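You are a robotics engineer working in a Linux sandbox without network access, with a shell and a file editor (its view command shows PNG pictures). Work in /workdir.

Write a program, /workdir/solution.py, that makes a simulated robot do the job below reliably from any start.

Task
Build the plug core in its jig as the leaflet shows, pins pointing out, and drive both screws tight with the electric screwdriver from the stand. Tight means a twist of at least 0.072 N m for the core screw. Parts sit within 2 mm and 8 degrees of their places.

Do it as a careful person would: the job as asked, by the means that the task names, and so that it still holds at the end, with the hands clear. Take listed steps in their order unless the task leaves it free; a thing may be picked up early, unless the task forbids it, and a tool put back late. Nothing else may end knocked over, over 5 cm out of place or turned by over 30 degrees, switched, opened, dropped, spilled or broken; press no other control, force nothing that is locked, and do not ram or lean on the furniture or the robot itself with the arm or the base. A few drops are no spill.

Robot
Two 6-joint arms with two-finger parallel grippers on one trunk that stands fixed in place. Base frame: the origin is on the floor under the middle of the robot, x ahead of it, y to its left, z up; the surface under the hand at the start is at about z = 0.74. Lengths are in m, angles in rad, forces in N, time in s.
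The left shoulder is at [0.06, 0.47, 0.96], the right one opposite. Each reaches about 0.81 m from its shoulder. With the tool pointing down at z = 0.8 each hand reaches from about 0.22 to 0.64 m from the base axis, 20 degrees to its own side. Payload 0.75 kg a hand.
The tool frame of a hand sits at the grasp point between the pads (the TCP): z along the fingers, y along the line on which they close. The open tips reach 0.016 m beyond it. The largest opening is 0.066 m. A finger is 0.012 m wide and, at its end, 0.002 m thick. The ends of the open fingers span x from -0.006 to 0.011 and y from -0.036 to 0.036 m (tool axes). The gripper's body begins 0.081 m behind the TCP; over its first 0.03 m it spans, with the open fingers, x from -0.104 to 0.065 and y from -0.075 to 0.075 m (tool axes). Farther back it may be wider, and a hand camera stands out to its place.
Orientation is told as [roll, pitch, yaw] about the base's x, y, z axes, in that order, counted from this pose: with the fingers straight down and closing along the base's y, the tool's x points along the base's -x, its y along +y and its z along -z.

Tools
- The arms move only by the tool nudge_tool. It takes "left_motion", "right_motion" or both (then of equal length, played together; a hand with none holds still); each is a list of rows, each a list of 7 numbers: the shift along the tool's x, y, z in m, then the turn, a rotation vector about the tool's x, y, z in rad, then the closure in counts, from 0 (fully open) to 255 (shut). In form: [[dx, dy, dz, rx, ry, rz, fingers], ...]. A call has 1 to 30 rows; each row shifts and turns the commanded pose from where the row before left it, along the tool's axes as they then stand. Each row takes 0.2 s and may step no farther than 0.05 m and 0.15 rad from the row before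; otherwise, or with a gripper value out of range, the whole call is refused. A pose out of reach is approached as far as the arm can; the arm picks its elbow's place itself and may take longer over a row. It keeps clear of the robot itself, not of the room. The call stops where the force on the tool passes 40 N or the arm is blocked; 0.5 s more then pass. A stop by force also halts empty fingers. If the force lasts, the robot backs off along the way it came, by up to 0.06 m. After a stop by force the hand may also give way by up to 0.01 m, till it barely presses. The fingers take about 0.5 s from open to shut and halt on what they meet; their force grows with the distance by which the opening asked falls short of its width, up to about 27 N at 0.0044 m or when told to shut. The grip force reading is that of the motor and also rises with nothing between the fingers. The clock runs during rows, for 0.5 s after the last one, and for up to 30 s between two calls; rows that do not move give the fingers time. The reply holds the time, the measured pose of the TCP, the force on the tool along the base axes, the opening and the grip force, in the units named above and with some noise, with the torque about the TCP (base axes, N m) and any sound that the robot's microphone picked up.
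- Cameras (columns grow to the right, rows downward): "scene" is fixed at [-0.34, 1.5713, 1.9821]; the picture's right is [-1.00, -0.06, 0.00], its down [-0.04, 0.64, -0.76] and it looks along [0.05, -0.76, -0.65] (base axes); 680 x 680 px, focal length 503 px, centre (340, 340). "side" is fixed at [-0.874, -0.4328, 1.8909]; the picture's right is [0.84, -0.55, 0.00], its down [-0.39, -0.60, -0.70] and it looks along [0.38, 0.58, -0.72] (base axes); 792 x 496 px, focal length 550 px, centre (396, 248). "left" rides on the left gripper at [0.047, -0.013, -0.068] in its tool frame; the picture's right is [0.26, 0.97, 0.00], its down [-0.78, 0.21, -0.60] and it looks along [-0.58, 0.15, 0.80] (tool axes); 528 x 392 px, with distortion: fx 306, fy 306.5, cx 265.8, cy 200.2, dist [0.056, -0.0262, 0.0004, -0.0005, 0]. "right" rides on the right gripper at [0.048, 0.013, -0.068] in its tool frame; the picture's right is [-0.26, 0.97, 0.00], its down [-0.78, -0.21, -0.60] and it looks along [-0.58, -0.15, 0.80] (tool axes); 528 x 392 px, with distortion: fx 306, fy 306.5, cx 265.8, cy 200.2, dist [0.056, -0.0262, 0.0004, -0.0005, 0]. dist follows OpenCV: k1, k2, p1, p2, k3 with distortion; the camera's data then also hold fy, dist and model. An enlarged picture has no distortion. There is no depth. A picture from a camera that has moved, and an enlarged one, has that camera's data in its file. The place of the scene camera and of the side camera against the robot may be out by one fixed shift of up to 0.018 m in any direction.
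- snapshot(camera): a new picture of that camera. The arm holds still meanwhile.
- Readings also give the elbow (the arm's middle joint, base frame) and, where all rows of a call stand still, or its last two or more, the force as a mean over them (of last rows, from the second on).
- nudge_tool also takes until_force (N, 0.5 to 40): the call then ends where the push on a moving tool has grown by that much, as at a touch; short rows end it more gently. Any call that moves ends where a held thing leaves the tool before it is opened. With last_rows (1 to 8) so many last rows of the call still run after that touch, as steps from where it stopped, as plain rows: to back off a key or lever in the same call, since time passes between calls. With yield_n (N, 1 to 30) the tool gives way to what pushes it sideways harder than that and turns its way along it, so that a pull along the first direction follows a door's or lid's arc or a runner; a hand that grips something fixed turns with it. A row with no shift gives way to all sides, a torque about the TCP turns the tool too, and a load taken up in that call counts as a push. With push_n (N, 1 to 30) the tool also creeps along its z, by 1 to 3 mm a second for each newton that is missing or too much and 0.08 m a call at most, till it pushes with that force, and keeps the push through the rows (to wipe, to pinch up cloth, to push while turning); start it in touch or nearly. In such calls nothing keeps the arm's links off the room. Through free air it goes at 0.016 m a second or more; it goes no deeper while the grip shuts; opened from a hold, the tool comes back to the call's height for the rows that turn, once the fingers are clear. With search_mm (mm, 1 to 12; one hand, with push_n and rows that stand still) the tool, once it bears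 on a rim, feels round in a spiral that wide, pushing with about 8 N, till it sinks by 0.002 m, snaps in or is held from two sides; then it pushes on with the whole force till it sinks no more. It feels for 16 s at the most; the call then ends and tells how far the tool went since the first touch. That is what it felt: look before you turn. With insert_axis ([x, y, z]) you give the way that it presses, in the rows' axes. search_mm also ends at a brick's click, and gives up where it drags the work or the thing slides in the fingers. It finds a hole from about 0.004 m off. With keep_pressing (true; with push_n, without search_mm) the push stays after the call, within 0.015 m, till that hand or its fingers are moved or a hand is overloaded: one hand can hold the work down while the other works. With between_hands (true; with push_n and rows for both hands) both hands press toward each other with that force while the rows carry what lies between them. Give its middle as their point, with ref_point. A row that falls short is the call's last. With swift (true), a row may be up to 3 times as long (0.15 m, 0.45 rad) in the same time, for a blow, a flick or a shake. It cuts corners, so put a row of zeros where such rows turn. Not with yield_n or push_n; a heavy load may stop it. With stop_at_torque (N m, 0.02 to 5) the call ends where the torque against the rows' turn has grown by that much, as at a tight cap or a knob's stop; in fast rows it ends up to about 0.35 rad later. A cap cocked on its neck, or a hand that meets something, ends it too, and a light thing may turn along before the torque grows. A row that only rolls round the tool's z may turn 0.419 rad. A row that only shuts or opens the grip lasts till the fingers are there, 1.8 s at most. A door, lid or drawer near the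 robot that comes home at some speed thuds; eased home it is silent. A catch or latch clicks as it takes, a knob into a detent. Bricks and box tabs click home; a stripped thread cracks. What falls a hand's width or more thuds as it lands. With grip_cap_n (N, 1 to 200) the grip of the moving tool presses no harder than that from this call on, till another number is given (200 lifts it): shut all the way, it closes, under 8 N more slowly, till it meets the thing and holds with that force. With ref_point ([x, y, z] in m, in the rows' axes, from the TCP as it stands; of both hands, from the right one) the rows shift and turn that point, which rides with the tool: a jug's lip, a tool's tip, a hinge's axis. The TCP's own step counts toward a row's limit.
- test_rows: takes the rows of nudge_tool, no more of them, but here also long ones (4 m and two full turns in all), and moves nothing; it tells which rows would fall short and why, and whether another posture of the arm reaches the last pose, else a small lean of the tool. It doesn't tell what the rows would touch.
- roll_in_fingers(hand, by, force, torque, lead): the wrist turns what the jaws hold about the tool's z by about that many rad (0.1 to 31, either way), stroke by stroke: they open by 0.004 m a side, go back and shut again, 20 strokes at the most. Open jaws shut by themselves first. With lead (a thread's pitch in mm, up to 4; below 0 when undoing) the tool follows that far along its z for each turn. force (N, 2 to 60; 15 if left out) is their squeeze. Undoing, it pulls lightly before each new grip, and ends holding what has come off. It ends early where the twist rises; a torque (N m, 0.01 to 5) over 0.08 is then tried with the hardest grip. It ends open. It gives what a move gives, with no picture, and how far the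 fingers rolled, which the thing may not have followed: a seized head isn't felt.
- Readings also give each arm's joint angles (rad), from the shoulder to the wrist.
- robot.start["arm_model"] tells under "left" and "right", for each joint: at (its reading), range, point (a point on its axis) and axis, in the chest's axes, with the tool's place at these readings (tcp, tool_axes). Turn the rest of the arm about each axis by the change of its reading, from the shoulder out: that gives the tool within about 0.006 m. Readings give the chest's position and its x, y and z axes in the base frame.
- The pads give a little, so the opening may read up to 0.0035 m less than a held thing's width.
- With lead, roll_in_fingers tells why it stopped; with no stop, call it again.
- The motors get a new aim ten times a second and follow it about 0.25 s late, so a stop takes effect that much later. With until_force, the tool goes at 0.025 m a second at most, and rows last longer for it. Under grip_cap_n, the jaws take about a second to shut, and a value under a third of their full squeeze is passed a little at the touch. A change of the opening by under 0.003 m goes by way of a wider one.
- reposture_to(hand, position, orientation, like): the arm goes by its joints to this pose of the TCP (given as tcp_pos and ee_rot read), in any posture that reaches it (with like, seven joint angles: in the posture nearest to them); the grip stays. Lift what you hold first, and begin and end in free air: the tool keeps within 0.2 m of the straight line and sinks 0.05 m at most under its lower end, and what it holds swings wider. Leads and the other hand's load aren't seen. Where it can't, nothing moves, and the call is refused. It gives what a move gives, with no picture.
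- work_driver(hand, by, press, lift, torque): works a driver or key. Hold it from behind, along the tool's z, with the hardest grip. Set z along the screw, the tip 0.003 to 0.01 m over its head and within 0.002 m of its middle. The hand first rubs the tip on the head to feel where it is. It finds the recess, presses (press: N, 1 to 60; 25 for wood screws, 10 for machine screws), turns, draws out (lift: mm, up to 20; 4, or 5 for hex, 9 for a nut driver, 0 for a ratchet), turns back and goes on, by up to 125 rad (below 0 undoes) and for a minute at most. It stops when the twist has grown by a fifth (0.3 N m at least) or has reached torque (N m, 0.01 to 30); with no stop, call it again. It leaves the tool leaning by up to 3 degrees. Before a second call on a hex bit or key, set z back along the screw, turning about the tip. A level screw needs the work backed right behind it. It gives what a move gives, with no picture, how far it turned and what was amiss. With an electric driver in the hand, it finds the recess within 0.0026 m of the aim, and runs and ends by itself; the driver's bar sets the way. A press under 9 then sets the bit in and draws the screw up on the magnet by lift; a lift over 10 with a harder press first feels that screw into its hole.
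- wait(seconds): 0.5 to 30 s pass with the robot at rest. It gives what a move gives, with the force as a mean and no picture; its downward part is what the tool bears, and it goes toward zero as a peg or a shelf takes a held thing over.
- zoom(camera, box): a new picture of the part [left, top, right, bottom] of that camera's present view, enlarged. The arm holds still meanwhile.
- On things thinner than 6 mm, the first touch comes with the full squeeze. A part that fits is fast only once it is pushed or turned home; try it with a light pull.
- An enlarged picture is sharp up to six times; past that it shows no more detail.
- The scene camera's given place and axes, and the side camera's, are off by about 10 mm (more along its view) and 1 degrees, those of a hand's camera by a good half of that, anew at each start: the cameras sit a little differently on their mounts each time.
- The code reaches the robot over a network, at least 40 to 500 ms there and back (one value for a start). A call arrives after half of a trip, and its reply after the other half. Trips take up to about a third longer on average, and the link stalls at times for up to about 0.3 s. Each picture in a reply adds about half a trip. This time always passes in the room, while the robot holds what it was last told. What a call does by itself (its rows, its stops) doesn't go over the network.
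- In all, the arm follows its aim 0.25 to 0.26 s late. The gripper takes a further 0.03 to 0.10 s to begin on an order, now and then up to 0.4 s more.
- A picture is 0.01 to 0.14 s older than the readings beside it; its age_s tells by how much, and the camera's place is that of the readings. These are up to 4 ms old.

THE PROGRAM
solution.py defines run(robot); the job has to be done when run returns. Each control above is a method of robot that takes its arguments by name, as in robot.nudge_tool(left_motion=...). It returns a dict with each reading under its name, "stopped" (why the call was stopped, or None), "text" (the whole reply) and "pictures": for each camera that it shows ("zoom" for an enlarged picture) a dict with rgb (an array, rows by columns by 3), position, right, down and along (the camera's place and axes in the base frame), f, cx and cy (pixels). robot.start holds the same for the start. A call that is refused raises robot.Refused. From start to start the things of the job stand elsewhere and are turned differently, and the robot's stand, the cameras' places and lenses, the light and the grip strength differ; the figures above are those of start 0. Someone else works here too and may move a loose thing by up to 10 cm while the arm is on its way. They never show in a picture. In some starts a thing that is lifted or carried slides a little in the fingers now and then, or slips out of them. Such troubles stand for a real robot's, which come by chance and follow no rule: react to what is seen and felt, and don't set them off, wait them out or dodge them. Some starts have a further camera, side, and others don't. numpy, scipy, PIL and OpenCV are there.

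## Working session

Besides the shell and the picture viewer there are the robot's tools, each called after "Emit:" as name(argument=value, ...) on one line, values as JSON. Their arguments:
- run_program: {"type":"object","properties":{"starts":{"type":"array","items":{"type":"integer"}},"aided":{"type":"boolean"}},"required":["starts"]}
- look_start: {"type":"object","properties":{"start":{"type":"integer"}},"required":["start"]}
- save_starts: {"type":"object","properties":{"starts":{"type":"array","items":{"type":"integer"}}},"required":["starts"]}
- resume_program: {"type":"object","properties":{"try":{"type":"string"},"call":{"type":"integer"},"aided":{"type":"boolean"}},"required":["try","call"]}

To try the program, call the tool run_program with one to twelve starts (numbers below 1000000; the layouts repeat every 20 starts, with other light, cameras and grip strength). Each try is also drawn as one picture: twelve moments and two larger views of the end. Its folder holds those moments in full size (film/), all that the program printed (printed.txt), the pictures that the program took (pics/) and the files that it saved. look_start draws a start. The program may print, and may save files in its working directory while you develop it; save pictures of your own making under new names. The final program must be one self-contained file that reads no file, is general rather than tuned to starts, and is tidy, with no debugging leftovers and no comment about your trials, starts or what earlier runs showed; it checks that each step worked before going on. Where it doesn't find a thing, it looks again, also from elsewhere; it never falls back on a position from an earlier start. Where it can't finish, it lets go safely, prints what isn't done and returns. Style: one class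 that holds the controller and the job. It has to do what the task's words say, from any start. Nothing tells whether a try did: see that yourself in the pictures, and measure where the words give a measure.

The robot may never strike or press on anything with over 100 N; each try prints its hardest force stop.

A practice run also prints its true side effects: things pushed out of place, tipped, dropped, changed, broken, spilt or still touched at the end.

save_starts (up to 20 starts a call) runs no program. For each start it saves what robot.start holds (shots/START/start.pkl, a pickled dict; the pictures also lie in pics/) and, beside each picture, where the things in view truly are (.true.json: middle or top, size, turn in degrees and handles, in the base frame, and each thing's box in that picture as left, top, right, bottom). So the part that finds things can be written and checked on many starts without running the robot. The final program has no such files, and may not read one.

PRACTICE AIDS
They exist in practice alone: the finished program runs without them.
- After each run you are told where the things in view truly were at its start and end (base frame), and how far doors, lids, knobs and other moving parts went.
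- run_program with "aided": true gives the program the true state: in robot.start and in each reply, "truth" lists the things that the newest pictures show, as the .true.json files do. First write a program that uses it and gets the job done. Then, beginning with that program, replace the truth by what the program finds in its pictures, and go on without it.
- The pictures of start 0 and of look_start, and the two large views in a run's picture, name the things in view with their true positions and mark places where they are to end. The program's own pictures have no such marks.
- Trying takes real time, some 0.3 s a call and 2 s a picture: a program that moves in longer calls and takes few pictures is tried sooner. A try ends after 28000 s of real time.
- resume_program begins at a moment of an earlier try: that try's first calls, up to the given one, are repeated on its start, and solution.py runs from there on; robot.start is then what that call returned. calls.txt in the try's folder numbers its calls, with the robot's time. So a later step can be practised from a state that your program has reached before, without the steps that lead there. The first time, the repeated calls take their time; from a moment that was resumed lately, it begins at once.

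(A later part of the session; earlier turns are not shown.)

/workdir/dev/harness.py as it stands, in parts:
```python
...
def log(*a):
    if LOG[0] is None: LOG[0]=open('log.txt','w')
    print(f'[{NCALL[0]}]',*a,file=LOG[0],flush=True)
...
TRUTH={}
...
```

```bash
cd /workdir && cat > lg <<'E'
#!/bin/bash
# lg RUN_START from to [width] [exclude]
d=$(ls -d /workdir/runs/$(printf %03d ${1%_*})_start${1#*_}); awk -F'[][]' -v a=$2 -v b=$3 '$2>=a && $2<=b' $d/log.txt | grep -v -E "${5:-CHECKPOINT|MAP|TRUTH}" | sed -E 's/ -?0\.0 \| -?0\.0 -?0\.0 /|/g; s/first /1/g; s/second /2/g; s/ \| /|/g; s/\] +/]/' | cut -c1-${4:-170}
E
chmod +x lg; ./lg 27_20 0 175 130 'CHECKPOINT|MAP|TRUTH|approach|recognise|study' | tail -42; grep TRUTH runs/027_start20/log.txt | tail -3
```

```text
[18]travel r [0.76 0.02 1.58 0.12 1.61 0.6 ] (0.5 0.1 -1.3|-0.3 0.2 0.4)
[23]travel l [-0.76  0.03  1.59 -0.08  1.64 -0.62] (-0.3 -3.3 2.8|-0.3 -0.3 -0.1)
[27]mount left [('0.99', '(-1.3 6.1 -4.0|-0.5 0.5 0.4)'), ('0.99', '(-1.1 6.0 -4.3|-0.5 0.6 0.5)')]
[34]travel l [-0.98  0.35  1.22 -0.06  1.68 -0.85] (0.4 -0.1 1.4|-0.1 -0.1 0.2)
[36]travel l [-1.12  0.79  0.51 -0.08  1.93 -1.01] (0.0 0.3 0.5|-0.4 -0.1 -0.1)
[37]STEP find holder
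[37]STEP find tray
[37]STEP find stand
[37]STEP find jig
[37]STEP look_into_holder
[38]travel l [-1.05  0.9   1.    0.04  1.5  -0.  ] (0.8 1.8 0.8|0.3 0.3 -0.1)
[43]travel r [ 1.13  1.01  0.78  0.03  1.32 -0.57] (-1.5 1.7 -1.5|0.1 -0.1 0.2)
[48]travel l [-0.98  0.73  1.31  0.04  1.12  1.63] (1.8 -1.8 3.0|-0.5 -0.4 -0.1)
[49]STEP fit shell
[49]PLAN shell 0.0 left (5.8 0.0 19.8|180.0 -6.0 180.0) 50 0 0.1s
[52]travel l [-0.25  0.38  2.15  0.01  0.73 -0.14] (-1.6 1.2 -0.2|0.1 0.2 0.2)
[63]pinch shell 50 49.0
[68]STOPPED stopped in row 4 (left hand): the held thing left the tool; the commanded pose is now the measured one
[69]MISHAP stopped in row 4 (left hand): the held thing left the tool; the commanded pose is now the measured one
[74]travel l [-0.29  0.16  1.98  0.04  1.26 -0.02] (-0.7 -1.1 -3.1|-0.0 0.7 -0.1)
[76]PLAN shell 0.0 left (5.8 0.0 19.8|180.0 -6.0 180.0) 50 0 0.1s
[78]travel l [-0.28  0.38  2.14 -0.    0.73 -0.21] (-1.6 2.3 -1.6|0.1 0.2 -0.1)
[88]pinch shell 50 49.0
[93]travel l [-0.79  0.91  1.15  0.12  1.18  0.76] (0.7 -2.1 1.5|-0.0 -0.0 -0.4)
[104]stir (0.7 0.8 3.9|-0.2 0.3 0.0) [-0.1, 0.2, 3.3]
[105]stir (0.9 0.9 3.4|0.1 -0.1 0.0) [-3.2, 4.1, 11.4]
[106]stir (1.0 1.3 3.3|0.1 0.0 0.0) [-4.8, 4.6, 11.0]
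[107]stir (0.9 1.3 3.3|0.1 0.0 0.0) [-5.3, 3.9, 11.8]
[114]SITS shell True (-0.3 0.1|0.3)
[114]STEP fit 1fork
[114]PLAN 1fork 0.0 left (0.0 4.2 26.0|-180.0 0.0 -90.0) 22 0 0.1s
[116]travel l [-0.93  0.75  1.43  0.04  0.96 -0.79] (-2.5 4.4 -4.4|0.7 0.3 0.3)
[132]pinch 1fork 22 20.6
[137]travel l [-0.75  0.87  1.17  0.04  1.11 -0.74] (0.1 0.6 -1.3|-0.1 0.2 0.0)
[147]stir (0.7 1.6 0.9|-0.2 0.1 0.1) [3.2, -1.9, -0.7]
[148]stir (1.6 1.1 -0.8|0.2 -0.2 -0.1) [-0.5, 1.6, 0.7]
[155]SITS 1fork True (0.4 0.3|0.4)
[155]STEP fit 2fork
[155]PLAN 2fork 0.0 left (0.0 4.2 26.0|-180.0 0.0 -90.0) 22 0 0.2s
[157]travel l [-1.    0.86  1.23  0.04  1.05 -0.88] (-1.9 1.2 -3.9|0.4 0.2 -0.0)
[170]pinch 2fork 22 21.1
[175]STOPPED stopped in row 12 (left hand): the held thing left the tool; the commanded pose is now the measured one
[155] TRUTH [('e shell', 420, 135, 758, -90.0, 0), ('e cover', 378, 303, 752, 104.0, 0), ('ct fork', 427, 133, 764, -90.0, 0), ('ct fork', 322, 61, 752, -96.0, 0), ('divider', 317, 7, 752, -95.0, 0), (' cutout', 321, 194, 748, -8.0, 0), ('carrier', 280, 78, 752, -96.0, 0), ('e screw', 275, 33, 755, -95.0, 0), ('e screw', 272, 1, 755, -95.0, 0), (' holder', 300, 63, 745, -96.0, 0), ('wdriver', 489, -80, 899, -90.0, 0), ('ll tray', 345, 354, 747, -74.0, 0)]
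[176] TRUTH [('e shell', 420, 135, 758, -90.0, 0), ('e cover', 378, 303, 752, 104.0, 0), ('ct fork', 427, 133, 764, -90.0, 0), ('ct fork', 358, 127, 742, -102.0, 90), ('divider', 317, 8, 752, -95.0, 0), (' cutout', 321, 194, 748, -8.0, 0), ('carrier', 280, 79, 752, -95.0, 0), ('e screw', 276, 35, 755, -95.0, 0), ('e screw', 273, 3, 755, -95.0, 0), (' holder', 300, 65, 745, -95.0, 0), ('wdriver', 489, -80, 899, -90.0, 0), ('ll tray', 345, 354, 747, -74.0, 0)]
[234] TRUTH [('e shell', 420, 135, 758, -90.0, 0), ('e cover', 378, 303, 752, 104.0, 0), ('ct fork', 427, 133, 764, -90.0, 0), ('ct fork', 358, 127, 742, -102.0, 90), ('divider', 317, 8, 752, -95.0, 0), (' cutout', 321, 194, 748, -8.0, 0), ('carrier', 280, 79, 752, -95.0, 0), ('e screw', 276, 35, 755, -95.0, 0), ('e screw', 273, 3, 755, -95.0, 0)]
```

```bash
cd /workdir && ls && wc -l src/*.py dev/*.py && cat mk lg && cat src/a_geom.py src/b_shapes.py
```

```text
dev
lg
mk
pics
runs
shots
solution.py
src
start0
v
   176 src/a_geom.py
   100 src/b_shapes.py
   295 src/c_vision.py
   183 src/d_arm.py
   464 src/e_job.py
   285 src/f_handle.py
   158 src/g_drive.py
    55 dev/base.py
    68 dev/bk.py
    24 dev/e2.py
    27 dev/e3.py
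    20 dev/e4.py
    15 dev/e5.py
    13 dev/e6.py
    31 dev/e7.py
    27 dev/e8.py
     5 dev/ed.py
     5 dev/full.py
    83 dev/harness.py
    13 dev/kin.py
    29 dev/lay.py
    11 dev/m1.py
     4 dev/m10.py
    18 dev/m11.py
    14 dev/m12.py
    20 dev/m13.py
    16 dev/m14.py
     9 dev/m2.py
    12 dev/m3.py
    50 dev/m4.py
    20 dev/m5.py
    12 dev/m6.py
    29 dev/m7.py
    18 dev/m8.py
    22 dev/m9.py
    73 dev/mod.py
    16 dev/mont.py
    12 dev/mv.py
    24 dev/ov.py
     4 dev/t1.py
     6 dev/t2.py
    12 dev/t3.py
    26 dev/t4.py
    20 dev/t5.py
    28 dev/t6.py
    12 dev/t7.py
     6 dev/t8.py
    23 dev/top.py
    45 dev/util.py
  2638 total
#!/bin/bash
cd /workdir; if [ -n "$1" ]; then cat src/[a-y]_*.py dev/harness.py dev/$1.py > solution.py; else cat src/*.py > solution.py; fi; python -c "import solution"
#!/bin/bash
# lg RUN_START from to [width] [exclude]
d=$(ls -d /workdir/runs/$(printf %03d ${1%_*})_start${1#*_}); awk -F'[][]' -v a=$2 -v b=$3 '$2>=a && $2<=b' $d/log.txt | grep -v -E "${5:-CHECKPOINT|MAP|TRUTH}" | sed -E 's/ -?0\.0 \| -?0\.0 -?0\.0 /|/g; s/first /1/g; s/second /2/g; s/ \| /|/g; s/\] +/]/' | cut -c1-${4:-170}
"""Builds the plug core in its jig and drives both screws.

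The arms are soft and their readings are off by millimetres and degrees, so every fine move is
steered by the hand's own camera: solid models of the parts are fitted to the edges in its picture.
Lengths are in metres, except that shapes are written down in millimetres.
"""
import itertools

import cv2
import numpy as np
from scipy.spatial.transform import Rotation

MM = 0.001
DEG = np.pi / 180
HANDS = ("left", "right")
TABLE = 0.74
UP = np.array([0.0, 0.0, 1.0])
FINGERS_DOWN = np.diag([-1.0, 1.0, -1.0])


# ---------------------------------------------------------------- poses

def frame(rotation=None, position=(0, 0, 0)):
    pose = np.eye(4)
    if rotation is not None:
        pose[:3, :3] = rotation
    pose[:3, 3] = position
    return pose


def inverse(pose):
    return frame(pose[:3, :3].T, -pose[:3, :3].T @ pose[:3, 3])


def about_y(angle):
    c, s = np.cos(angle), np.sin(angle)
    return np.array([[c, 0, s], [0, 1, 0], [-s, 0, c]])


def about_z(angle):
    c, s = np.cos(angle), np.sin(angle)
    return np.array([[c, -s, 0], [s, c, 0], [0, 0, 1]])


def turn(vector):
    return Rotation.from_rotvec(vector).as_matrix()


def turn_vector(rotation):
    return Rotation.from_matrix(rotation).as_rotvec()


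def apply(pose, points):
    return np.asarray(points) @ pose[:3, :3].T + pose[:3, 3]


def shifted(pose, shift):
    return frame(pose[:3, :3], pose[:3, 3] + shift)


def moved(pose, step):
    """The pose after a shift and a turn (six numbers) along its own axes."""
    return pose @ frame(turn(step[3:]), step[:3])


def step_between(start, end):
    """The six numbers by which `moved` leads from start to end."""
    change = inverse(start) @ end
    return np.r_[change[:3, 3], turn_vector(change[:3, :3])]


def yaw_of(pose):
    return np.arctan2(pose[1, 0], pose[0, 0])


def wrapped(angle):
    return (angle + np.pi) % (2 * np.pi) - np.pi


def length(vector):
    return np.linalg.norm(vector, axis=-1)


def unit(vector):
    return vector / np.maximum(length(vector), 1e-12)[..., None]


def spread(x, y, z, roll, pitch, yaw):
    """Six standard deviations of a pose, given in millimetres and degrees."""
    return np.array([x * MM, y * MM, z * MM, roll * DEG, pitch * DEG, yaw * DEG])


# ---------------------------------------------------------------- solids

def arc(radius, start=0, end=360, centre=(0, 0), count=24):
    angles = np.linspace(start, end, count, endpoint=end - start != 360) * DEG
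    return np.c_[np.cos(angles), np.sin(angles)] * radius + centre


def box(x0, x1, y0, y1, radius=0):
    if not radius:
        return np.array([(x1, y1), (x0, y1), (x0, y0), (x1, y0)], float)
    corners = box(x0 + radius, x1 - radius, y0 + radius, y1 - radius)
    return np.vstack([arc(radius, 90 * k, 90 * k + 90, c, 5) for k, c in enumerate(corners)])


def keyhole(radius, nose, half_width):
    angle = np.arcsin(half_width / radius) / DEG
    return np.vstack([arc(radius, angle, 360 - angle, count=36), (nose, -half_width), (nose, half_width)])


def inset(outline, distance):
    inward = unit(np.roll(outline, -1, 0) - outline)[:, ::-1] * (-1, 1)
    before = np.roll(inward, 1, 0)
    return outline + distance * (inward + before) / (1 + np.sum(inward * before, 1))[:, None]


def prism(outline, z0, z1, colour, top=None, pockets=(), wall=None, trust=(1, 1, 0.3), pose=None, bevel=0):
    """Faces and edges of an upright solid with an anticlockwise outline.

    `top` is the upper outline where it differs, a pocket is (outline, height of its floor, shade),
    and `trust` weighs the upper, upright and lower edges as evidence in a picture.
    """
    pose = np.eye(4) if pose is None else pose
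    colour = np.array(colour, float)
    wall = 0.6 * colour if wall is None else np.array(wall, float)
    axis = pose[:3, 2]
    faces, edges = [], []

    def ring(points, z):
        return apply(pose, np.c_[points, np.full(len(points), z)] * MM)

    def add_walls(rings, shades, weights):
        count = len(rings[0])
        bands = [unit(np.cross(np.roll(high, -1, 0) - low, high - np.roll(low, -1, 0)))
                 for low, high in zip(rings, rings[1:])]
        normals = [[-axis] * count, *bands, [axis] * count]
        for (k, low), i in itertools.product(enumerate(rings), range(count)):
            j = (i + 1) % count
            edges.append((low[i], low[j], normals[k][i], normals[k + 1][i], weights[2 * (2 * k < len(rings))]))
            if k < len(bands):
                high = rings[k + 1]
                faces.append(([np.array([low[i], low[j], high[j], high[i]])], bands[k][i], shades[k]))
                edges.append((low[i], high[i], bands[k][i - 1], bands[k][i], weights[1]))

    rings, shades = [ring(outline, z0 + bevel), ring(outline if top is None else top, z1 - bevel)], [wall]
    if bevel:
        rings, shades = [ring(inset(outline, bevel), z0), *rings, ring(inset(outline, bevel), z1)], [wall, wall, colour]
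    add_walls(rings, shades, trust)
    lid = [rings[-1]]
    for rim, floor, shade in pockets:
        lid.append(ring(rim[::-1], z1))
        add_walls([ring(rim[::-1], floor), lid[-1]], [shade * colour], (trust[0], 0, 0))
        faces.append(([ring(rim, floor)], axis, shade * colour))
    faces += [(lid, axis, colour), (rings[:1], -axis, wall)]
    return faces, [edge for edge in edges if edge[4] > 0]


def solid(*prisms):
    """Several prisms as one model, in arrays."""
    faces = [face for part in prisms for face in part[0]]
    edges = [edge for part in prisms for edge in part[1]]
    loops, count = [], 0
    for face in faces:
        ends = count + np.cumsum([0] + [len(loop) for loop in face[0]])
        loops.append([slice(a, b) for a, b in zip(ends, ends[1:])])
        count = ends[-1]
    model = {"points": np.vstack([loop for face in faces for loop in face[0]]), "loops": loops,
             "centre": np.array([face[0][0].mean(0) for face in faces]),
             "normal": np.array([face[1] for face in faces]),
             "colour": np.array([face[2] for face in faces])}
    for k, key in enumerate(("start", "end", "one side", "other side", "trust")):
        model[key] = np.array([edge[k] for edge in edges])
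    return model


# ---------------------------------------------------------------- the things of the job

GREEN, BLUE, ORANGE, RED = (62, 110, 88), (60, 105, 220), (225, 100, 55), (205, 45, 40)
BLACK, GREY, STEEL, PALE = (45, 45, 46), (112, 118, 126), (175, 180, 182), (205, 208, 200)
IVORY, BRASS, CHROME = (245, 242, 220), (225, 195, 105), (130, 134, 136)

JIG_FLOOR, SHELL_FLANGE, SHELL_TOP, SLOT_FLOOR, STAND_TOP = 12.0, 8.0, 12.0, 4.0, 70.0
SCREW_HOLE, SCREW_LENGTH, SCREW_TRAVEL = 16.5, 21.0, 4.6


def at(x, y, z):
    return frame(None, np.array([x, y, z]) * MM)


def jig_shape():
    rear = np.vstack([(-14.1, 31.1), box(-36.2, 0, -31.1, 31.1, 5)[5:15], (-14.1, -31.1),
                      arc(25.6, 236.5, 123.5, count=14)])
    corners = box(0, 46.3, -31.1, 31.1, 5)
    front = np.vstack([(14.1, -31.1), corners[15:], corners[:5], (14.1, 31.1), arc(25.6, 56.5, 29.3, count=4),
                       (35.6, 12.5), (35.6, -12.5), arc(25.6, -29.3, -56.5, count=4)])
    return solid(prism(box(-62, 62, -46, 46, 5), 0, JIG_FLOOR, STEEL, wall=GREEN, trust=(0.5, 0, 0)),
                 *[prism(pad, JIG_FLOOR, JIG_FLOOR + 6, IVORY, trust=(1, 0, 0)) for pad in (rear, front)])


def shell_shape():
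    slots = [box(-5.45, 17.35, 4.25, 9.3), box(-5.45, 17.35, -9.3, -4.25), box(-7.95, 18.85, -2.05, 2.05),
             box(-18.4, -9.7, -6.35, 6.35), box(20.65, 32.4, -8.9, 8.9),
             arc(2.75, centre=(0, SCREW_HOLE), count=16), arc(2.75, centre=(0, -SCREW_HOLE), count=16)]
    return solid(prism(keyhole(25, 35, 12), 0, SHELL_FLANGE, 0.75 * np.array(GREY)),
                 prism(keyhole(22, 35, 12), SHELL_FLANGE, SHELL_TOP, GREY, wall=0.5 * np.array(GREY),
                       pockets=[(slot, SLOT_FLOOR, 0.3) for slot in slots], trust=(1, 1, 0)))


def cover_shape():
    holes = [(arc(2.95, centre=(0, y), count=16), 14.5, 0.3) for y in (SCREW_HOLE, -SCREW_HOLE)]
    return solid(prism(arc(25, 30, 330, count=36), 0, 14, GREY, trust=(0, 1, 0.3)),
                 prism(keyhole(25, 32.9, 11.1), 14, 16, GREY, pockets=holes))


def fork_shape():
    prongs = [prism(box(x, x + 7.9, -2, 2), 10, 16, BRASS, trust=(0.6, 0.3, 0), bevel=0.5) for x in (-11, 3.1)]
    return solid(prism(box(-11, 11, -2, 2), 0, 11.2, BRASS, trust=(0.6, 0.6, 1), bevel=0.4), *prongs)


def carrier_shape():
    pins = [prism(box(5.5, 23.5, y - 0.75, y + 0.75), 7, 13, PALE, trust=(1, 0, 0)) for y in (-6.35, 6.35)]
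    return solid(prism(box(-5.5, 5.5, -8.5, 8.5), 0, 16, 1.3 * np.array(BLACK)), *pins)


def screw_shape():
    return solid(prism(arc(2.5, count=16), 0, 16, BLACK, wall=BLACK),
                 prism(arc(4.3), 16, 21, BLACK, wall=BLACK, trust=(1, 1, 1)))


def driver_shape():
    chrome, plastic = {"wall": CHROME, "trust": (1, 1, 1)}, {"wall": BLACK, "trust": (1, 1, 1)}
    return solid(prism(arc(0.85, count=12), 0, 5.5, CHROME, top=arc(2.9, count=12), **chrome),
                 prism(arc(2.9, count=12), 5.5, 23, CHROME, **chrome),
                 prism(arc(3.35, count=12), 23, 86, CHROME, wall=CHROME, trust=(0, 0.5, 0)),
                 prism(arc(7), 86, 94, BLACK, top=arc(13.8), **plastic),
                 prism(arc(13.8), 94, 117, BLACK, **plastic),
                 prism(box(-21, 21, -21, 21, 6), 116, 220, BLACK, bevel=2.8, **plastic),
                 prism(box(-4, 4, -30, -13), 99, 107, RED, wall=RED, trust=(0.3, 0.3, 0.3)))


def finger_section(z, opening, side):
    """The outline of one finger at the height z of the tool's frame."""
    x0, x1, inner, outer = (np.interp(z, (-81, -50, -30, 15.5), row) for row in
                            ((-30, -23.1, -16.3, -0.8), (22, 22.2, 18.2, 9.1), (4, 5, 4.4, 0.2), (28, 28, 21.7, 1.7)))
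    return box(x0, x1, *sorted(side * (opening / 2 + y) for y in (inner, outer)))


def fingers_shape(opening):
    return solid(*[prism(finger_section(z0, opening, side), z0, z1, BLACK, top=finger_section(z1, opening, side),
                         wall=BLACK, trust=(trust, trust, 0))
                   for side in (1, -1) for z0, z1, trust in ((-30, 15.5, 1), (-50, -30, 0), (-70, -50, 0))])


SHAPES = {
    "jig": jig_shape(), "shell": shell_shape(), "cover": cover_shape(), "fork": fork_shape(),
    "carrier": carrier_shape(), "screw": screw_shape(), "driver": driver_shape(),
    "divider": solid(prism(box(-13, 13, -1.5, 1.5), 0, 16, 1.3 * np.array(BLACK))),
    "cutout": solid(prism(box(-4, 4, -6, 6), 0, 16, IVORY, wall=0.7 * np.array(IVORY), trust=(1, 1, 1))),
    "holder": solid(prism(box(-82, 82, -41.85, 41.85, 7.8), 0, 10, ORANGE, wall=0.4 * np.array(ORANGE))),
    "tray": solid(prism(box(-105, 105, -55, 55, 12), 0, 14, BLUE, pockets=[(box(-102, 102, -52, 52, 9), 4, 0.95)])),
    "stand": solid(prism(box(-52, 52, -35.4, 35.4), 0, STAND_TOP, PALE, wall=0.72 * np.array(PALE),
                         pockets=[(arc(5.3, count=16), 6, 0.3)], trust=(1, 1, 0.5)),
                   prism(box(-72, 72, -10, 10), 0, 5, STEEL, trust=(0, 0, 0))),
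    "leaflet": solid(prism(box(-210, 210, 0, 193), 0, 265, PALE, top=box(-210, 210, 130, 140), wall=PALE)),
}


def kind_of(name):
    return name.split()[-1]


def size_of(name):
    return np.ptp(SHAPES[kind_of(name)]["points"], axis=0).max()
```

```bash
cd /workdir && cat src/c_vision.py
```

```text
# ---------------------------------------------------------------- pictures

NEAR = 0.01


def project(picture, points):
    """Pixels of points given in the camera's frame."""
    return points[..., :2] / np.maximum(points[..., 2:], 1e-4) * picture["f"] + picture["centre"]


def sight_lines(picture, pixels):
    flat = (np.asarray(pixels, float) - picture["centre"]) / picture["f"]
    return np.concatenate([flat, np.ones_like(flat[..., :1])], -1)


def as_picture(reply):
    return {"rgb": reply["rgb"].astype(np.float32), "f": reply["f"],
            "centre": np.array([reply["cx"], reply["cy"]]) - 0.5}


def shrunk(picture, factor):
    rgb = cv2.resize(picture["rgb"], None, fx=1 / factor, fy=1 / factor, interpolation=cv2.INTER_AREA)
    return {"rgb": rgb, "f": picture["f"] / factor, "centre": (picture["centre"] + 0.5) / factor - 0.5}


def sample(image, pixels, mode=cv2.INTER_LINEAR):
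    grid = np.asarray(pixels, np.float32).reshape(len(pixels), -1, 2)
    values = cv2.remap(image, grid, None, mode, borderMode=cv2.BORDER_REPLICATE)
    return values.reshape(np.shape(pixels)[:-1] + image.shape[2:])


def in_front(loop):
    """The part of a polygon that lies in front of the camera."""
    kept = []
    for a, b in zip(loop, np.roll(loop, -1, 0)):
        if a[2] >= NEAR:
            kept.append(a)
        if (a[2] >= NEAR) != (b[2] >= NEAR):
            kept.append(a + (b - a) * (NEAR - a[2]) / (b[2] - a[2]))
    return np.array(kept).reshape(-1, 3)


def render(picture, bodies, ground):
    """Flat colours, inverse depth and body number at each pixel, for bodies posed in the camera's frame."""
    height, width = picture["rgb"].shape[:2]
    nearness = np.zeros((height, width), np.float32)
    face_at = np.zeros((height, width), np.int32)
    colours, owners = [ground], [-1]
    across = ((np.arange(width) - picture["centre"][0]) / picture["f"]).astype(np.float32)
    down = ((np.arange(height) - picture["centre"][1]) / picture["f"]).astype(np.float32)
    for number, body in enumerate(bodies):
        model, pose = body["model"], body["pose"]
        points = apply(pose, model["points"])
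        pixels = project(picture, points)
        normals = model["normal"] @ pose[:3, :3].T
        offsets = np.sum(normals * apply(pose, model["centre"]), 1)
        cut = points[:, 2].min() < NEAR
        for face in np.flatnonzero(offsets < -1e-6):
            loops = [project(picture, in_front(points[s])) if cut else pixels[s] for s in model["loops"][face]]
            if not len(loops[0]):
                continue
            x0, y0 = np.maximum(loops[0].min(0), 0).astype(int)
            x1, y1 = np.minimum(loops[0].max(0) + 2, (width, height)).astype(int)
            if x0 >= x1 or y0 >= y1:
                continue
            mask = np.zeros((y1 - y0, x1 - x0), np.uint8)
            cv2.fillPoly(mask, [((p - (x0, y0)) * 16).astype(np.int32) for p in loops if len(p)], 1, shift=4)
            a, b, c = (normals[face] / offsets[face]).tolist()
            depths = np.maximum(points[model["loops"][face][0], 2], NEAR)
            plane = np.clip(a * across[x0:x1] + (b * down[y0:y1, None] + c), 1 / depths.max(), 1 / depths.min())
            nearer = (mask > 0) & (plane > nearness[y0:y1, x0:x1])
            nearness[y0:y1, x0:x1][nearer] = plane[nearer]
            face_at[y0:y1, x0:x1][nearer] = len(colours)
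            colours.append(model["colour"][face])
            owners.append(number)
    return np.array(colours, np.float32)[face_at], nearness, np.array(owners, np.float32)[face_at]


def visible_edges(picture, body, drawing, spacing=5.0):
    """Points on the body's edges that should show, with the change of colour expected across each."""
    colours, nearness, _ = drawing
    model, pose = body["model"], body["pose"]
    start, end = apply(pose, model["start"]), apply(pose, model["end"])
    facing = [np.sum(model[side] @ pose[:3, :3].T * (start + end), 1) < 0 for side in ("one side", "other side")]
    sharp = np.sum(model["one side"] * model["other side"], 1) < 0.75
    shown = (facing[0] != facing[1]) | (facing[0] & facing[1] & sharp)
    lengths = np.minimum(length(project(picture, end) - project(picture, start)), 600) * shown
    ends = np.cumsum(lengths)
    along = np.arange(spacing / 2, ends[-1], spacing)
    edge = np.searchsorted(ends, along)
    share = ((ends[edge] - along) / lengths[edge])[:, None]
    local = model["start"][edge] * share + model["end"][edge] * (1 - share)
    points = apply(pose, local)
    pixels = project(picture, points)
    tangent = unit(project(picture, points + 0.01 * (end - start)[edge]) - pixels)
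    normal = tangent[:, ::-1] * (1, -1)
    found = {"local": local, "pixel": pixels, "normal": normal, "trust": model["trust"][edge],
             "change": np.zeros_like(local)}
    if not len(local):
        return found
    sides = pixels[:, None] + normal[:, None] * np.array([-1.6, 1.6])[:, None]
    colour = sample(colours, sides, cv2.INTER_NEAREST)
    change = colour[:, 1] - colour[:, 0]
    nearest = 1 / np.maximum(sample(nearness, sides, cv2.INTER_NEAREST).min(1), 1e-3)
    keep = (length(change) > 0.15 * length(colour.mean(1)) + 6) & (points[:, 2] > NEAR)
    keep &= points[:, 2] < nearest * (1 + 3 / picture["f"]) + 0.5 * MM
    keep &= np.all((pixels > 3) & (pixels < np.array(colours.shape[1::-1]) - 4), 1)
    found["change"] = unit(change)
    return {key: value[keep] for key, value in found.items()}


def edge_candidates(picture, edges, reach):
    """For each edge point the offsets (pixels along its normal) and strengths of the likeliest edges."""
    offsets = np.arange(-reach - 2, reach + 3)
    normal = edges["normal"][:, None]
    line = edges["pixel"][:, None] + normal * offsets[:, None]
    profile = sum(sample(picture["rgb"], line + k * normal[..., ::-1] * (1, -1)) for k in (-2, -1, 0, 1, 2)) / 5
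    slope = profile[:, 2:] - profile[:, :-2]
    rise = np.einsum("nkc,nc->nk", slope, edges["change"])
    before, here, after = rise[:, :-2], rise[:, 1:-1], rise[:, 2:]
    contrast = np.maximum(here, 0) ** 2 / (length(slope[:, 1:-1]) + 1) / (length(profile[:, 2:-2]) + 60)
    strength = np.where((here > before) & (here >= after), contrast ** 2 / (contrast ** 2 + 0.06 ** 2), 0)
    place = offsets[2:-2] + 0.5 * (after - before) / np.maximum(2 * here - before - after, 1e-6)
    best = np.argsort(-strength, 1)[:, :4]
    return np.clip(np.take_along_axis(place, best, 1), -99, 99), np.take_along_axis(strength, best, 1)


def edge_jacobian(picture, points, normal, pose):
    """How far edge points move along their normals (pixels) per step of the pose that carries them."""
    pull = np.c_[normal, -np.sum(normal * points[:, :2], 1) / points[:, 2]] * picture["f"] / points[:, 2:]
    return np.hstack([pull @ pose[:3, :3], np.cross(points - pose[:3, 3], pull) @ pose[:3, :3]])


def refine(picture, bodies, groups, ground, reaches=(10, 4)):
    """Fits bodies to the picture's edges, moving them in place.

    A group has a `pose` (camera frame), the `spread` by which that may be off and the `step` taken
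    so far; it carries all bodies that list it in their `groups`, and all groups that list it too.
    Each fitted body gets `match`, the share of its edges found, and `shown`, their length in pixels.
    """
    names = list(groups)
    stiffness = np.concatenate([groups[name]["spread"] for name in names]) ** -2.0
    fitted = [body for body in bodies if body.get("fitted", body["groups"])]
    for reach in reaches:
        drawing = render(picture, bodies, ground)
        parts = []
        for number, body in enumerate(fitted):
            edges = body["edges"] = visible_edges(picture, body, drawing)
            body["match"], body["shown"] = 0.0, 5.0 * edges["trust"].sum()
            if len(edges["trust"]):
                points = apply(body["pose"], edges["local"])
                rows = [edge_jacobian(picture, points, edges["normal"], groups[name]["pose"])
                        * (name in body["groups"]) for name in names]
                parts.append((np.hstack(rows), *edge_candidates(picture, edges, reach), edges["trust"],
                              np.full(len(points), number)))
        if not parts:
            return
        rows, places, strengths, trust, owner = map(np.concatenate, zip(*parts))
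        taken = np.concatenate([groups[name]["step"] for name in names])
        step = np.zeros(len(taken))
        for width in np.geomspace(0.6 * reach, max(0.9, 0.15 * reach), 12):
            odds = strengths * np.exp(-0.5 * ((places - (rows @ step)[:, None]) / width) ** 2)
            total = odds.sum(1) + 1e-9
            weight = trust * total / (total + 0.15) / 1.5 ** 2
            normal = rows.T @ (rows * weight[:, None]) + np.diag(stiffness)
            step = np.linalg.solve(normal, rows.T @ (weight * (odds * places).sum(1) / total) - stiffness * taken)
        hit = np.minimum(1, 3 * strengths * np.exp(-0.5 * ((places - (rows @ step)[:, None]) / 1.3) ** 2)).max(1)
        for number in np.unique(owner):
            fitted[number]["match"] = np.average(hit[owner == number], weights=trust[owner == number])
        covariance = np.linalg.inv(normal)
        for k, name in enumerate(names):
            groups[name]["doubt"] = covariance[6 * k:6 * k + 6, 6 * k:6 * k + 6]
            move_group(bodies, groups, name, step[6 * k:6 * k + 6])


def move_group(bodies, groups, name, step):
    group = groups[name]
    axes, pivot = group["pose"][:3, :3], group["pose"][:3, 3]
    change = frame(turn(axes @ step[3:]), pivot + axes @ step[:3]) @ frame(None, -pivot)
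    group["step"] = group["step"] + step
    for item in [*bodies, *groups.values()]:
        if item is group or name in item.get("groups", ()):
            item["pose"] = change @ item["pose"]


def slopes_of(picture, margin):
    """Colour gradients (rows by columns by 6), evened out for contrast, with a blank margin round them."""
    rgb = cv2.GaussianBlur(picture["rgb"], (0, 0), 0.8)
    slopes = np.concatenate([cv2.Sobel(rgb, -1, 1, 0), cv2.Sobel(rgb, -1, 0, 1)], 2)
    slopes /= (length(slopes) + 0.25 * (length(rgb) + 60))[..., None]
    return np.pad(slopes, ((margin, margin), (margin, margin), (0, 0)))


def best_shift(picture, bodies, groups, name, ground, reach, trials=((0, 0, 0, 0, 0, 0),)):
    """Slides a group over the picture by up to `reach` pixels, after each trial step.

    Returns how well its edges fit at best, and the step that brings it there.
    """
    drawing = render(picture, bodies, ground)
    members = [(body["pose"], visible_edges(picture, body, drawing, 2.0))
               for body in bodies if name in body["groups"] and body.get("fitted", True)]
    points = np.vstack([apply(pose, edges["local"]) for pose, edges in members])
    if len(points) < 8:
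        return 0.0, np.zeros(6)
    few = slice(None, None, 1 + len(points) // 300)
    normal, change, trust = (np.concatenate([edges[key] for _, edges in members])[few]
                             for key in ("normal", "change", "trust"))
    wanted = (normal[:, :, None] * change[:, None, :]).reshape(-1, 6).astype(np.float32)
    slopes = slopes_of(picture, reach)
    pose, size = groups[name]["pose"], 2 * reach + 1
    offsets = np.stack(np.meshgrid(np.arange(size), np.arange(size)), -1) - reach
    best = (-1.0, None)
    for trial in trials:
        tried = moved(pose, np.array(trial, float))
        there = apply(tried @ inverse(pose), points[few])
        pixels = np.clip(np.rint(project(picture, there)).astype(int), 0, np.array(picture["rgb"].shape[1::-1]) - 1)
        votes = sum(weight * np.maximum(slopes[y:y + size, x:x + size] @ want, 0) ** 2
                    for (x, y), want, weight in zip(pixels, wanted, trust.tolist())) / trust.sum()
        votes = votes * (1 - 0.12 * (length(offsets) / reach) ** 2)
        if votes.max() > best[0]:
            middle = there.mean(0)
            sight = sight_lines(picture, project(picture, middle) + offsets.reshape(-1, 2)[votes.argmax()])
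            best = (float(votes.max()), step_between(pose, shifted(tried, sight * middle[2] - middle)))
    return best


def copies(bodies, groups):
    return [dict(body) for body in bodies], {name: dict(group) for name, group in groups.items()}


def evidence(bodies):
    """The length of edges found, less a penalty for those missed, in pixels."""
    return sum(body["shown"] * (body["match"] - 0.5) for body in bodies if body["fitted"])


def track(picture, bodies, groups):
    """The bodies and groups fitted to the picture; a group that fits badly is sought farther off."""
    def settled(scene):
        refine(shrunk(picture, 2), *scene, GREEN, (8, 4))
        refine(picture, *scene, GREEN, (5, 3))
        return scene

    best = settled(copies(bodies, groups))
    small = shrunk(picture, 3)
    for number, name in enumerate(groups):
        if all(body["match"] > 0.85 for body in best[0] if body["name"] == name):
            continue
        scene = copies(*best) if number else copies(bodies, groups)
        move_group(*scene, name, -scene[1][name]["step"])
        doubt, distance = groups[name]["spread"], length(groups[name]["pose"][:3, 3])
        reach = int(np.clip(3 * doubt[:3].max() / distance * small["f"], 3, 60))
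        trials = np.outer((0, -1, 1), doubt * (np.arange(6) == 3 + doubt[3:].argmax()))
        move_group(*scene, name, best_shift(small, *scene, name, GREEN, reach, trials)[1])
        best = max(best, settled(scene), key=lambda fit: evidence(fit[0]))
    return best


def colour_masks(picture):
    """Where the picture shows each colour of the job, judged against the green of the table."""
    def shades(rgb):
        return cv2.split(cv2.cvtColor(rgb, cv2.COLOR_RGB2HSV))

    rgb = cv2.GaussianBlur(picture["rgb"], (0, 0), 0.7)
    hue, depth, value = shades(rgb)
    table = (abs(hue - 155) < 35) & (depth > 0.2) & (value > 45)
    if table.mean() > 0.03:
        hue, depth, value = shades(rgb * np.float32(GREEN / np.median(rgb[table], 0)))
    return {"green": (abs(hue - 155) < 25) & (depth > 0.22) & (value > 55),
            "blue": (abs(hue - 222) < 22) & (depth > 0.45) & (value > 70),
            "orange": (abs(hue - 15) < 13) & (depth > 0.45) & (value > 110),
            "red": (abs(hue - 180) > 167) & (depth > 0.45) & (value > 90),
            "brass": (abs(hue - 60) < 33) & (depth > 0.3) & (value > 70),
            "pale": (depth < 0.2) & (value > 145),
            "grey": (depth < np.where(abs(hue - 222) < 30, 0.42, 0.2)) & (value < 190),
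            "black": (depth < 0.35) & (value < 70)}


def outline_fits(picture, votes, model, poses, reach):
    """Slides the model's outline in each pose over a map of votes; the poses so found, best first."""
    middle = model["points"].mean(0)
    centre = apply(poses[0], middle)
    scale = 24 * centre[2] / picture["f"] / length(model["points"] - middle).max()
    slack = int(reach / centre[2] * picture["f"] * scale) + 1
    corner = project(picture, centre) * scale - 32
    window = {"rgb": np.zeros((64, 64, 3)), "f": picture["f"] * scale, "centre": picture["centre"] * scale - corner}
    votes = cv2.warpAffine(votes, np.c_[np.eye(2) * scale, slack - corner], (64 + 2 * slack,) * 2)
    fits = []
    for pose in poses:
        outline = render(window, [{"model": model, "pose": pose}], GREEN)[2] + 1
        _, score, _, place = cv2.minMaxLoc(cv2.matchTemplate(votes, outline, cv2.TM_CCORR))
        shift = (np.array(place) - slack) * centre[2] / window["f"]
        fits.append((score / max(outline.sum(), 1), shifted(pose, np.r_[shift, 0])))
    return sorted(fits, key=lambda fit: -fit[0])
```

```bash
cd /workdir && cat src/d_arm.py
```

```text
# ---------------------------------------------------------------- the arms

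UPPER_ARM, FOREARM, HAND = 0.30594, 0.30, 0.19974
SHOULDERS = {"left": np.array([0.06, 0.47, 0.96]), "right": np.array([0.06, -0.47, 0.96])}
STRAIGHTEST = 0.3
LOWEST = np.array([-2.0, -1.2, STRAIGHTEST + 0.05, -2.9, 0.25, -2.9])
HIGHEST = np.array([2.0, 1.38, 2.6, 2.9, 2.1, 2.9])
PLAY = np.array([4.5, 11.0, 4.5, 2.5, 1.0, 3.0]) * 0.001
STIFFNESS = np.array([90.0, 265.0, 227.0, 90.0, 90.0, 15.0])
TIP = np.array([4.2, 0.0, 15.5]) * MM
PLATFORM_TOP, PLATFORM_EDGE = 0.834, 180


def forward(hand, joints):
    """The tool's pose for the angles of waist, shoulder, elbow and the three wrist joints."""
    upper_arm = about_z(joints[0]) @ about_y(joints[1])
    forearm = upper_arm @ about_y(joints[2])
    tool = forearm @ about_z(joints[3]) @ about_y(joints[4]) @ about_z(joints[5])
    return frame(tool, SHOULDERS[hand] + UPPER_ARM * upper_arm[:, 2] + FOREARM * forearm[:, 2] + HAND * tool[:, 2])


def backward(hand, poses):
    """Joint angles for one or many poses of the tool; the arm points at those out of reach."""
    wrist = poses[..., :3, 3] - HAND * poses[..., :3, 2] - SHOULDERS[hand]
    span = length(wrist)
    waist = np.arctan2(wrist[..., 1], wrist[..., 0])
    elbow = np.arccos(np.clip((span ** 2 - UPPER_ARM ** 2 - FOREARM ** 2) / (2 * UPPER_ARM * FOREARM), -1, 1))
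    elbow = np.maximum(elbow, STRAIGHTEST)
    shoulder = (np.arccos(wrist[..., 2] / span)
                - np.arctan2(FOREARM * np.sin(elbow), UPPER_ARM + FOREARM * np.cos(elbow)))
    forearm = Rotation.from_euler("ZY", np.stack([waist, shoulder + elbow], -1)).as_matrix()
    rest = forearm.swapaxes(-1, -2) @ poses[..., :3, :3]
    return np.stack([waist, shoulder, elbow, np.arctan2(rest[..., 1, 2], rest[..., 0, 2]),
                     np.arccos(np.clip(rest[..., 2, 2], -1, 1)), np.arctan2(rest[..., 2, 1], -rest[..., 2, 0])], -1)


def arm_jacobian(hand, joints, point):
    """How a point of the tool shifts and the tool turns (base axes) per radian of each joint."""
    rotation, pivot, axes, pivots = np.eye(3), SHOULDERS[hand], [], []
    for angle, axis, link in zip(joints, (2, 1, 1, 2, 1, 2), (0, UPPER_ARM, FOREARM, 0, 0, HAND)):
        rotation = rotation @ (about_z if axis == 2 else about_y)(angle)
        axes.append(rotation[:, axis])
        pivots.append(pivot)
        pivot = pivot + link * rotation[:, 2]
    return np.hstack([np.cross(axes, pivot + rotation @ point - pivots), axes]).T


def gap_between(pose, goal, point):
    return np.r_[apply(goal, point) - apply(pose, point), turn_vector(goal[:3, :3] @ pose[:3, :3].T)]


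def sag(hand, joints, load=0.0):
    """By how much the joints rest off their aim under the arm's own weight and a load (N) at the fingertips."""
    weight = np.array([0, 10.5, 8.5, 7.0, 7.0, 7.0])
    torques = weight * arm_jacobian(hand, joints, (-0.015, 0, -0.11))[2] + load * arm_jacobian(hand, joints, TIP)[2]
    return -torques / STIFFNESS


def joint_errors(joints, errors):
    """What the joint readings lack: a constant for each, and the bending of shoulder and elbow."""
    forearm = FOREARM * np.sin(joints[..., 1] + joints[..., 2])
    levers = np.stack([UPPER_ARM * np.sin(joints[..., 1]) + forearm, forearm], -1)
    return errors[:6] + levers * errors[6:8] @ np.eye(6)[1:3]


def true_pose(hand, joints, errors):
    """The tool's pose given the errors of the joints, of the hand's mounting, and a shift for the rest."""
    return shifted(moved(forward(hand, joints + joint_errors(joints, errors)), errors[8:14]), errors[14:])


def strain(joints):
    """A cost that rises near the ends of the joints' ranges and is infinite beyond them."""
    room = np.minimum(joints - LOWEST, HIGHEST - joints)
    return np.where(room.min(-1) > 0, np.sum(np.clip(1 - room / 0.3, 0, 1) ** 2, -1) * 2, np.inf)


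def hand_pose(tip, heading, pitch):
    """The tool with its fingertips at a point; with pitch they lean away from the camera's side."""
    rotation = about_z(heading) @ about_y(-pitch) @ FINGERS_DOWN
    return frame(rotation, tip - rotation @ TIP)


def raised(pose, height):
    return shifted(pose, height * UP)


def lattice(xs, ys, zs):
    return np.array(list(itertools.product(xs, ys, zs)), float)


def hand_points(opening):
    """Points on the fingertips, the fingers and the rest of the hand, in the tool's frame."""
    def fingers(heights):
        rims = [np.c_[finger_section(z, opening, side), [z] * 4] for z in heights for side in (1, -1)]
        return np.vstack([(rim * k + np.roll(rim, 1, 0) * (3 - k)) / 3 for rim in rims for k in range(3)])

    rail = lattice((-30, -5, 20), np.linspace(-75, 75, 9), (-81, -105))
    bracket = lattice((-104, -85, -65, -45), (-22, 0, 22), (-96, -120))
    camera = lattice((35, 62), (-28, -9, 9, 28), (-62, -95))
    wrist = np.vstack([np.c_[arc(35, count=8), [z] * 8] for z in range(-220, -110, 20)])
    return [points * MM for points in (fingers((15.5, 13, 10.5, 8, 5.5, 3)), fingers(range(-72, 1, 9)),
                                       np.vstack([rail, bracket, camera, wrist]))]


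def forearm_points(hand, joints):
    """Points along the underside of the forearm, for many postures."""
    waist, shoulder, forearm = joints[:, :1], joints[:, 1:2], joints[:, 1:2] + joints[:, 2:3]
    along = np.linspace(0, FOREARM, 12)
    out = UPPER_ARM * np.sin(shoulder) + along * np.sin(forearm)
    up = UPPER_ARM * np.cos(shoulder) + along * np.cos(forearm) - 0.035
    return np.concatenate([np.stack([out * np.cos(waist) - side * np.sin(waist),
                                     out * np.sin(waist) + side * np.cos(waist), up], -1)
                           for side in (-0.03, 0, 0.03)], 1) + SHOULDERS[hand]


# ---------------------------------------------------------------- room to move

def height_maps(bodies):
    """Heights over the bench in cells of a millimetre, widened by 0, 3, 10 and 22 cells."""
    above = frame(np.diag([1.0, -1.0, -1.0]), (0.45, 0, TABLE + 200))
    sheet = {"rgb": np.zeros((1600, 900, 0)), "f": 200 / MM, "centre": np.array([450.0, 800.0])}
    nearness = render(sheet, [dict(body, pose=inverse(above) @ body["pose"]) for body in bodies], GREEN)[1]
    heights = np.maximum(above[2, 3] - 1 / np.maximum(nearness, 1e-3), TABLE).astype(np.float32)
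    heights[:, :PLATFORM_EDGE] = PLATFORM_TOP
    return [cv2.dilate(heights, np.ones((2 * cells + 1,) * 2, np.uint8)) for cells in (0, 3, 10, 22)]


def height_under(heights, points):
    columns = np.clip(np.rint(points[..., 0] / MM).astype(int), 0, heights.shape[1] - 1)
    rows = np.clip(np.rint(800 - points[..., 1] / MM).astype(int), 0, heights.shape[0] - 1)
    return heights[rows, columns]


def headroom(heights, poses, points):
    """For each pose, how far the lowest of the points that it carries is above what lies under it."""
    placed = points @ poses[:, :3, :3].swapaxes(1, 2) + poses[:, None, :3, 3]
    return np.min(placed[..., 2] - height_under(heights, placed), 1)


def resting_poses(kind):
    """The ways in which a thing can lie on a floor at z = 0, with its middle over the origin."""
    points = SHAPES[kind]["points"]
    rotations = [np.eye(3)]
    return [frame(rotation, -np.r_[(points @ rotation.T).mean(0)[:2], (points @ rotation.T)[:, 2].min()])
            for rotation in rotations]


def grips(point, closing, width, cost, pitches, slides=(0,)):
    """Ways to pinch a thing at a point (mm) across the direction `closing` (degrees round its z)."""
    return [(hand_pose(np.array(point) * MM, (closing + side) * DEG, pitch * DEG) @ at(slide, 0, 0), width,
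             cost + (pitch / (25 if 0 < pitch < 50 else 40)) ** 2 * (abs(pitch) < 50) + abs(slide) / 4)
            for side in (-90, 90) for pitch in pitches for slide in slides]


def grip_table():
    """For each kind of part the tool's poses in the part's frame, the widths pinched and the costs."""
    upright, any_way = np.arange(-48, 49, 6), np.arange(-180, 180, 15)

    def block(lengthwise, crosswise, crosswise_cost):
        ways = []
        for closing, width, cost in ((0, lengthwise, 0), (90, crosswise, crosswise_cost)):
            if width:
                ways += grips((0, 0, 10.5), closing, width, cost, upright, (-3, 0, 3))
                ways += grips((0, 0, 12.5), closing, width, cost + 0.6, upright, (-3, 0, 3))
                ways += grips((0, 0, 8), closing, width, cost + 2, any_way, (-3.5, 0, 3.5))
        return ways

    def disc(height, width, closings, cost):
        return [way for closing in closings
                for way in grips((0, 0, height), closing, width, cost * abs(closing - 90), upright)]

    ways = {"fork": block(22, 4, 2), "divider": block(26, 3, 2), "cutout": block(8, 12, -1),
            "carrier": block(0, 17, 0),
            "shell": disc(4.8, 50, (*range(40, 141, 10), 85, 95), 0.02) + grips((29, 0, 4.8), 90, 24, 2, upright),
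            "cover": disc(8, 50, range(40, 141, 10), 0.01), "screw": disc(18, 8.6, range(0, 180, 15), 0),
            "driver": [way for pitch in range(-90, -64, 5)
                       for way in grips((0, 0, 135), 90, 42, abs(pitch + 72) / 30, [pitch])]}
    return {kind: dict(zip(("pose", "width", "cost"), map(np.array, zip(*rows)))) for kind, rows in ways.items()}


GRIPS = grip_table()
```

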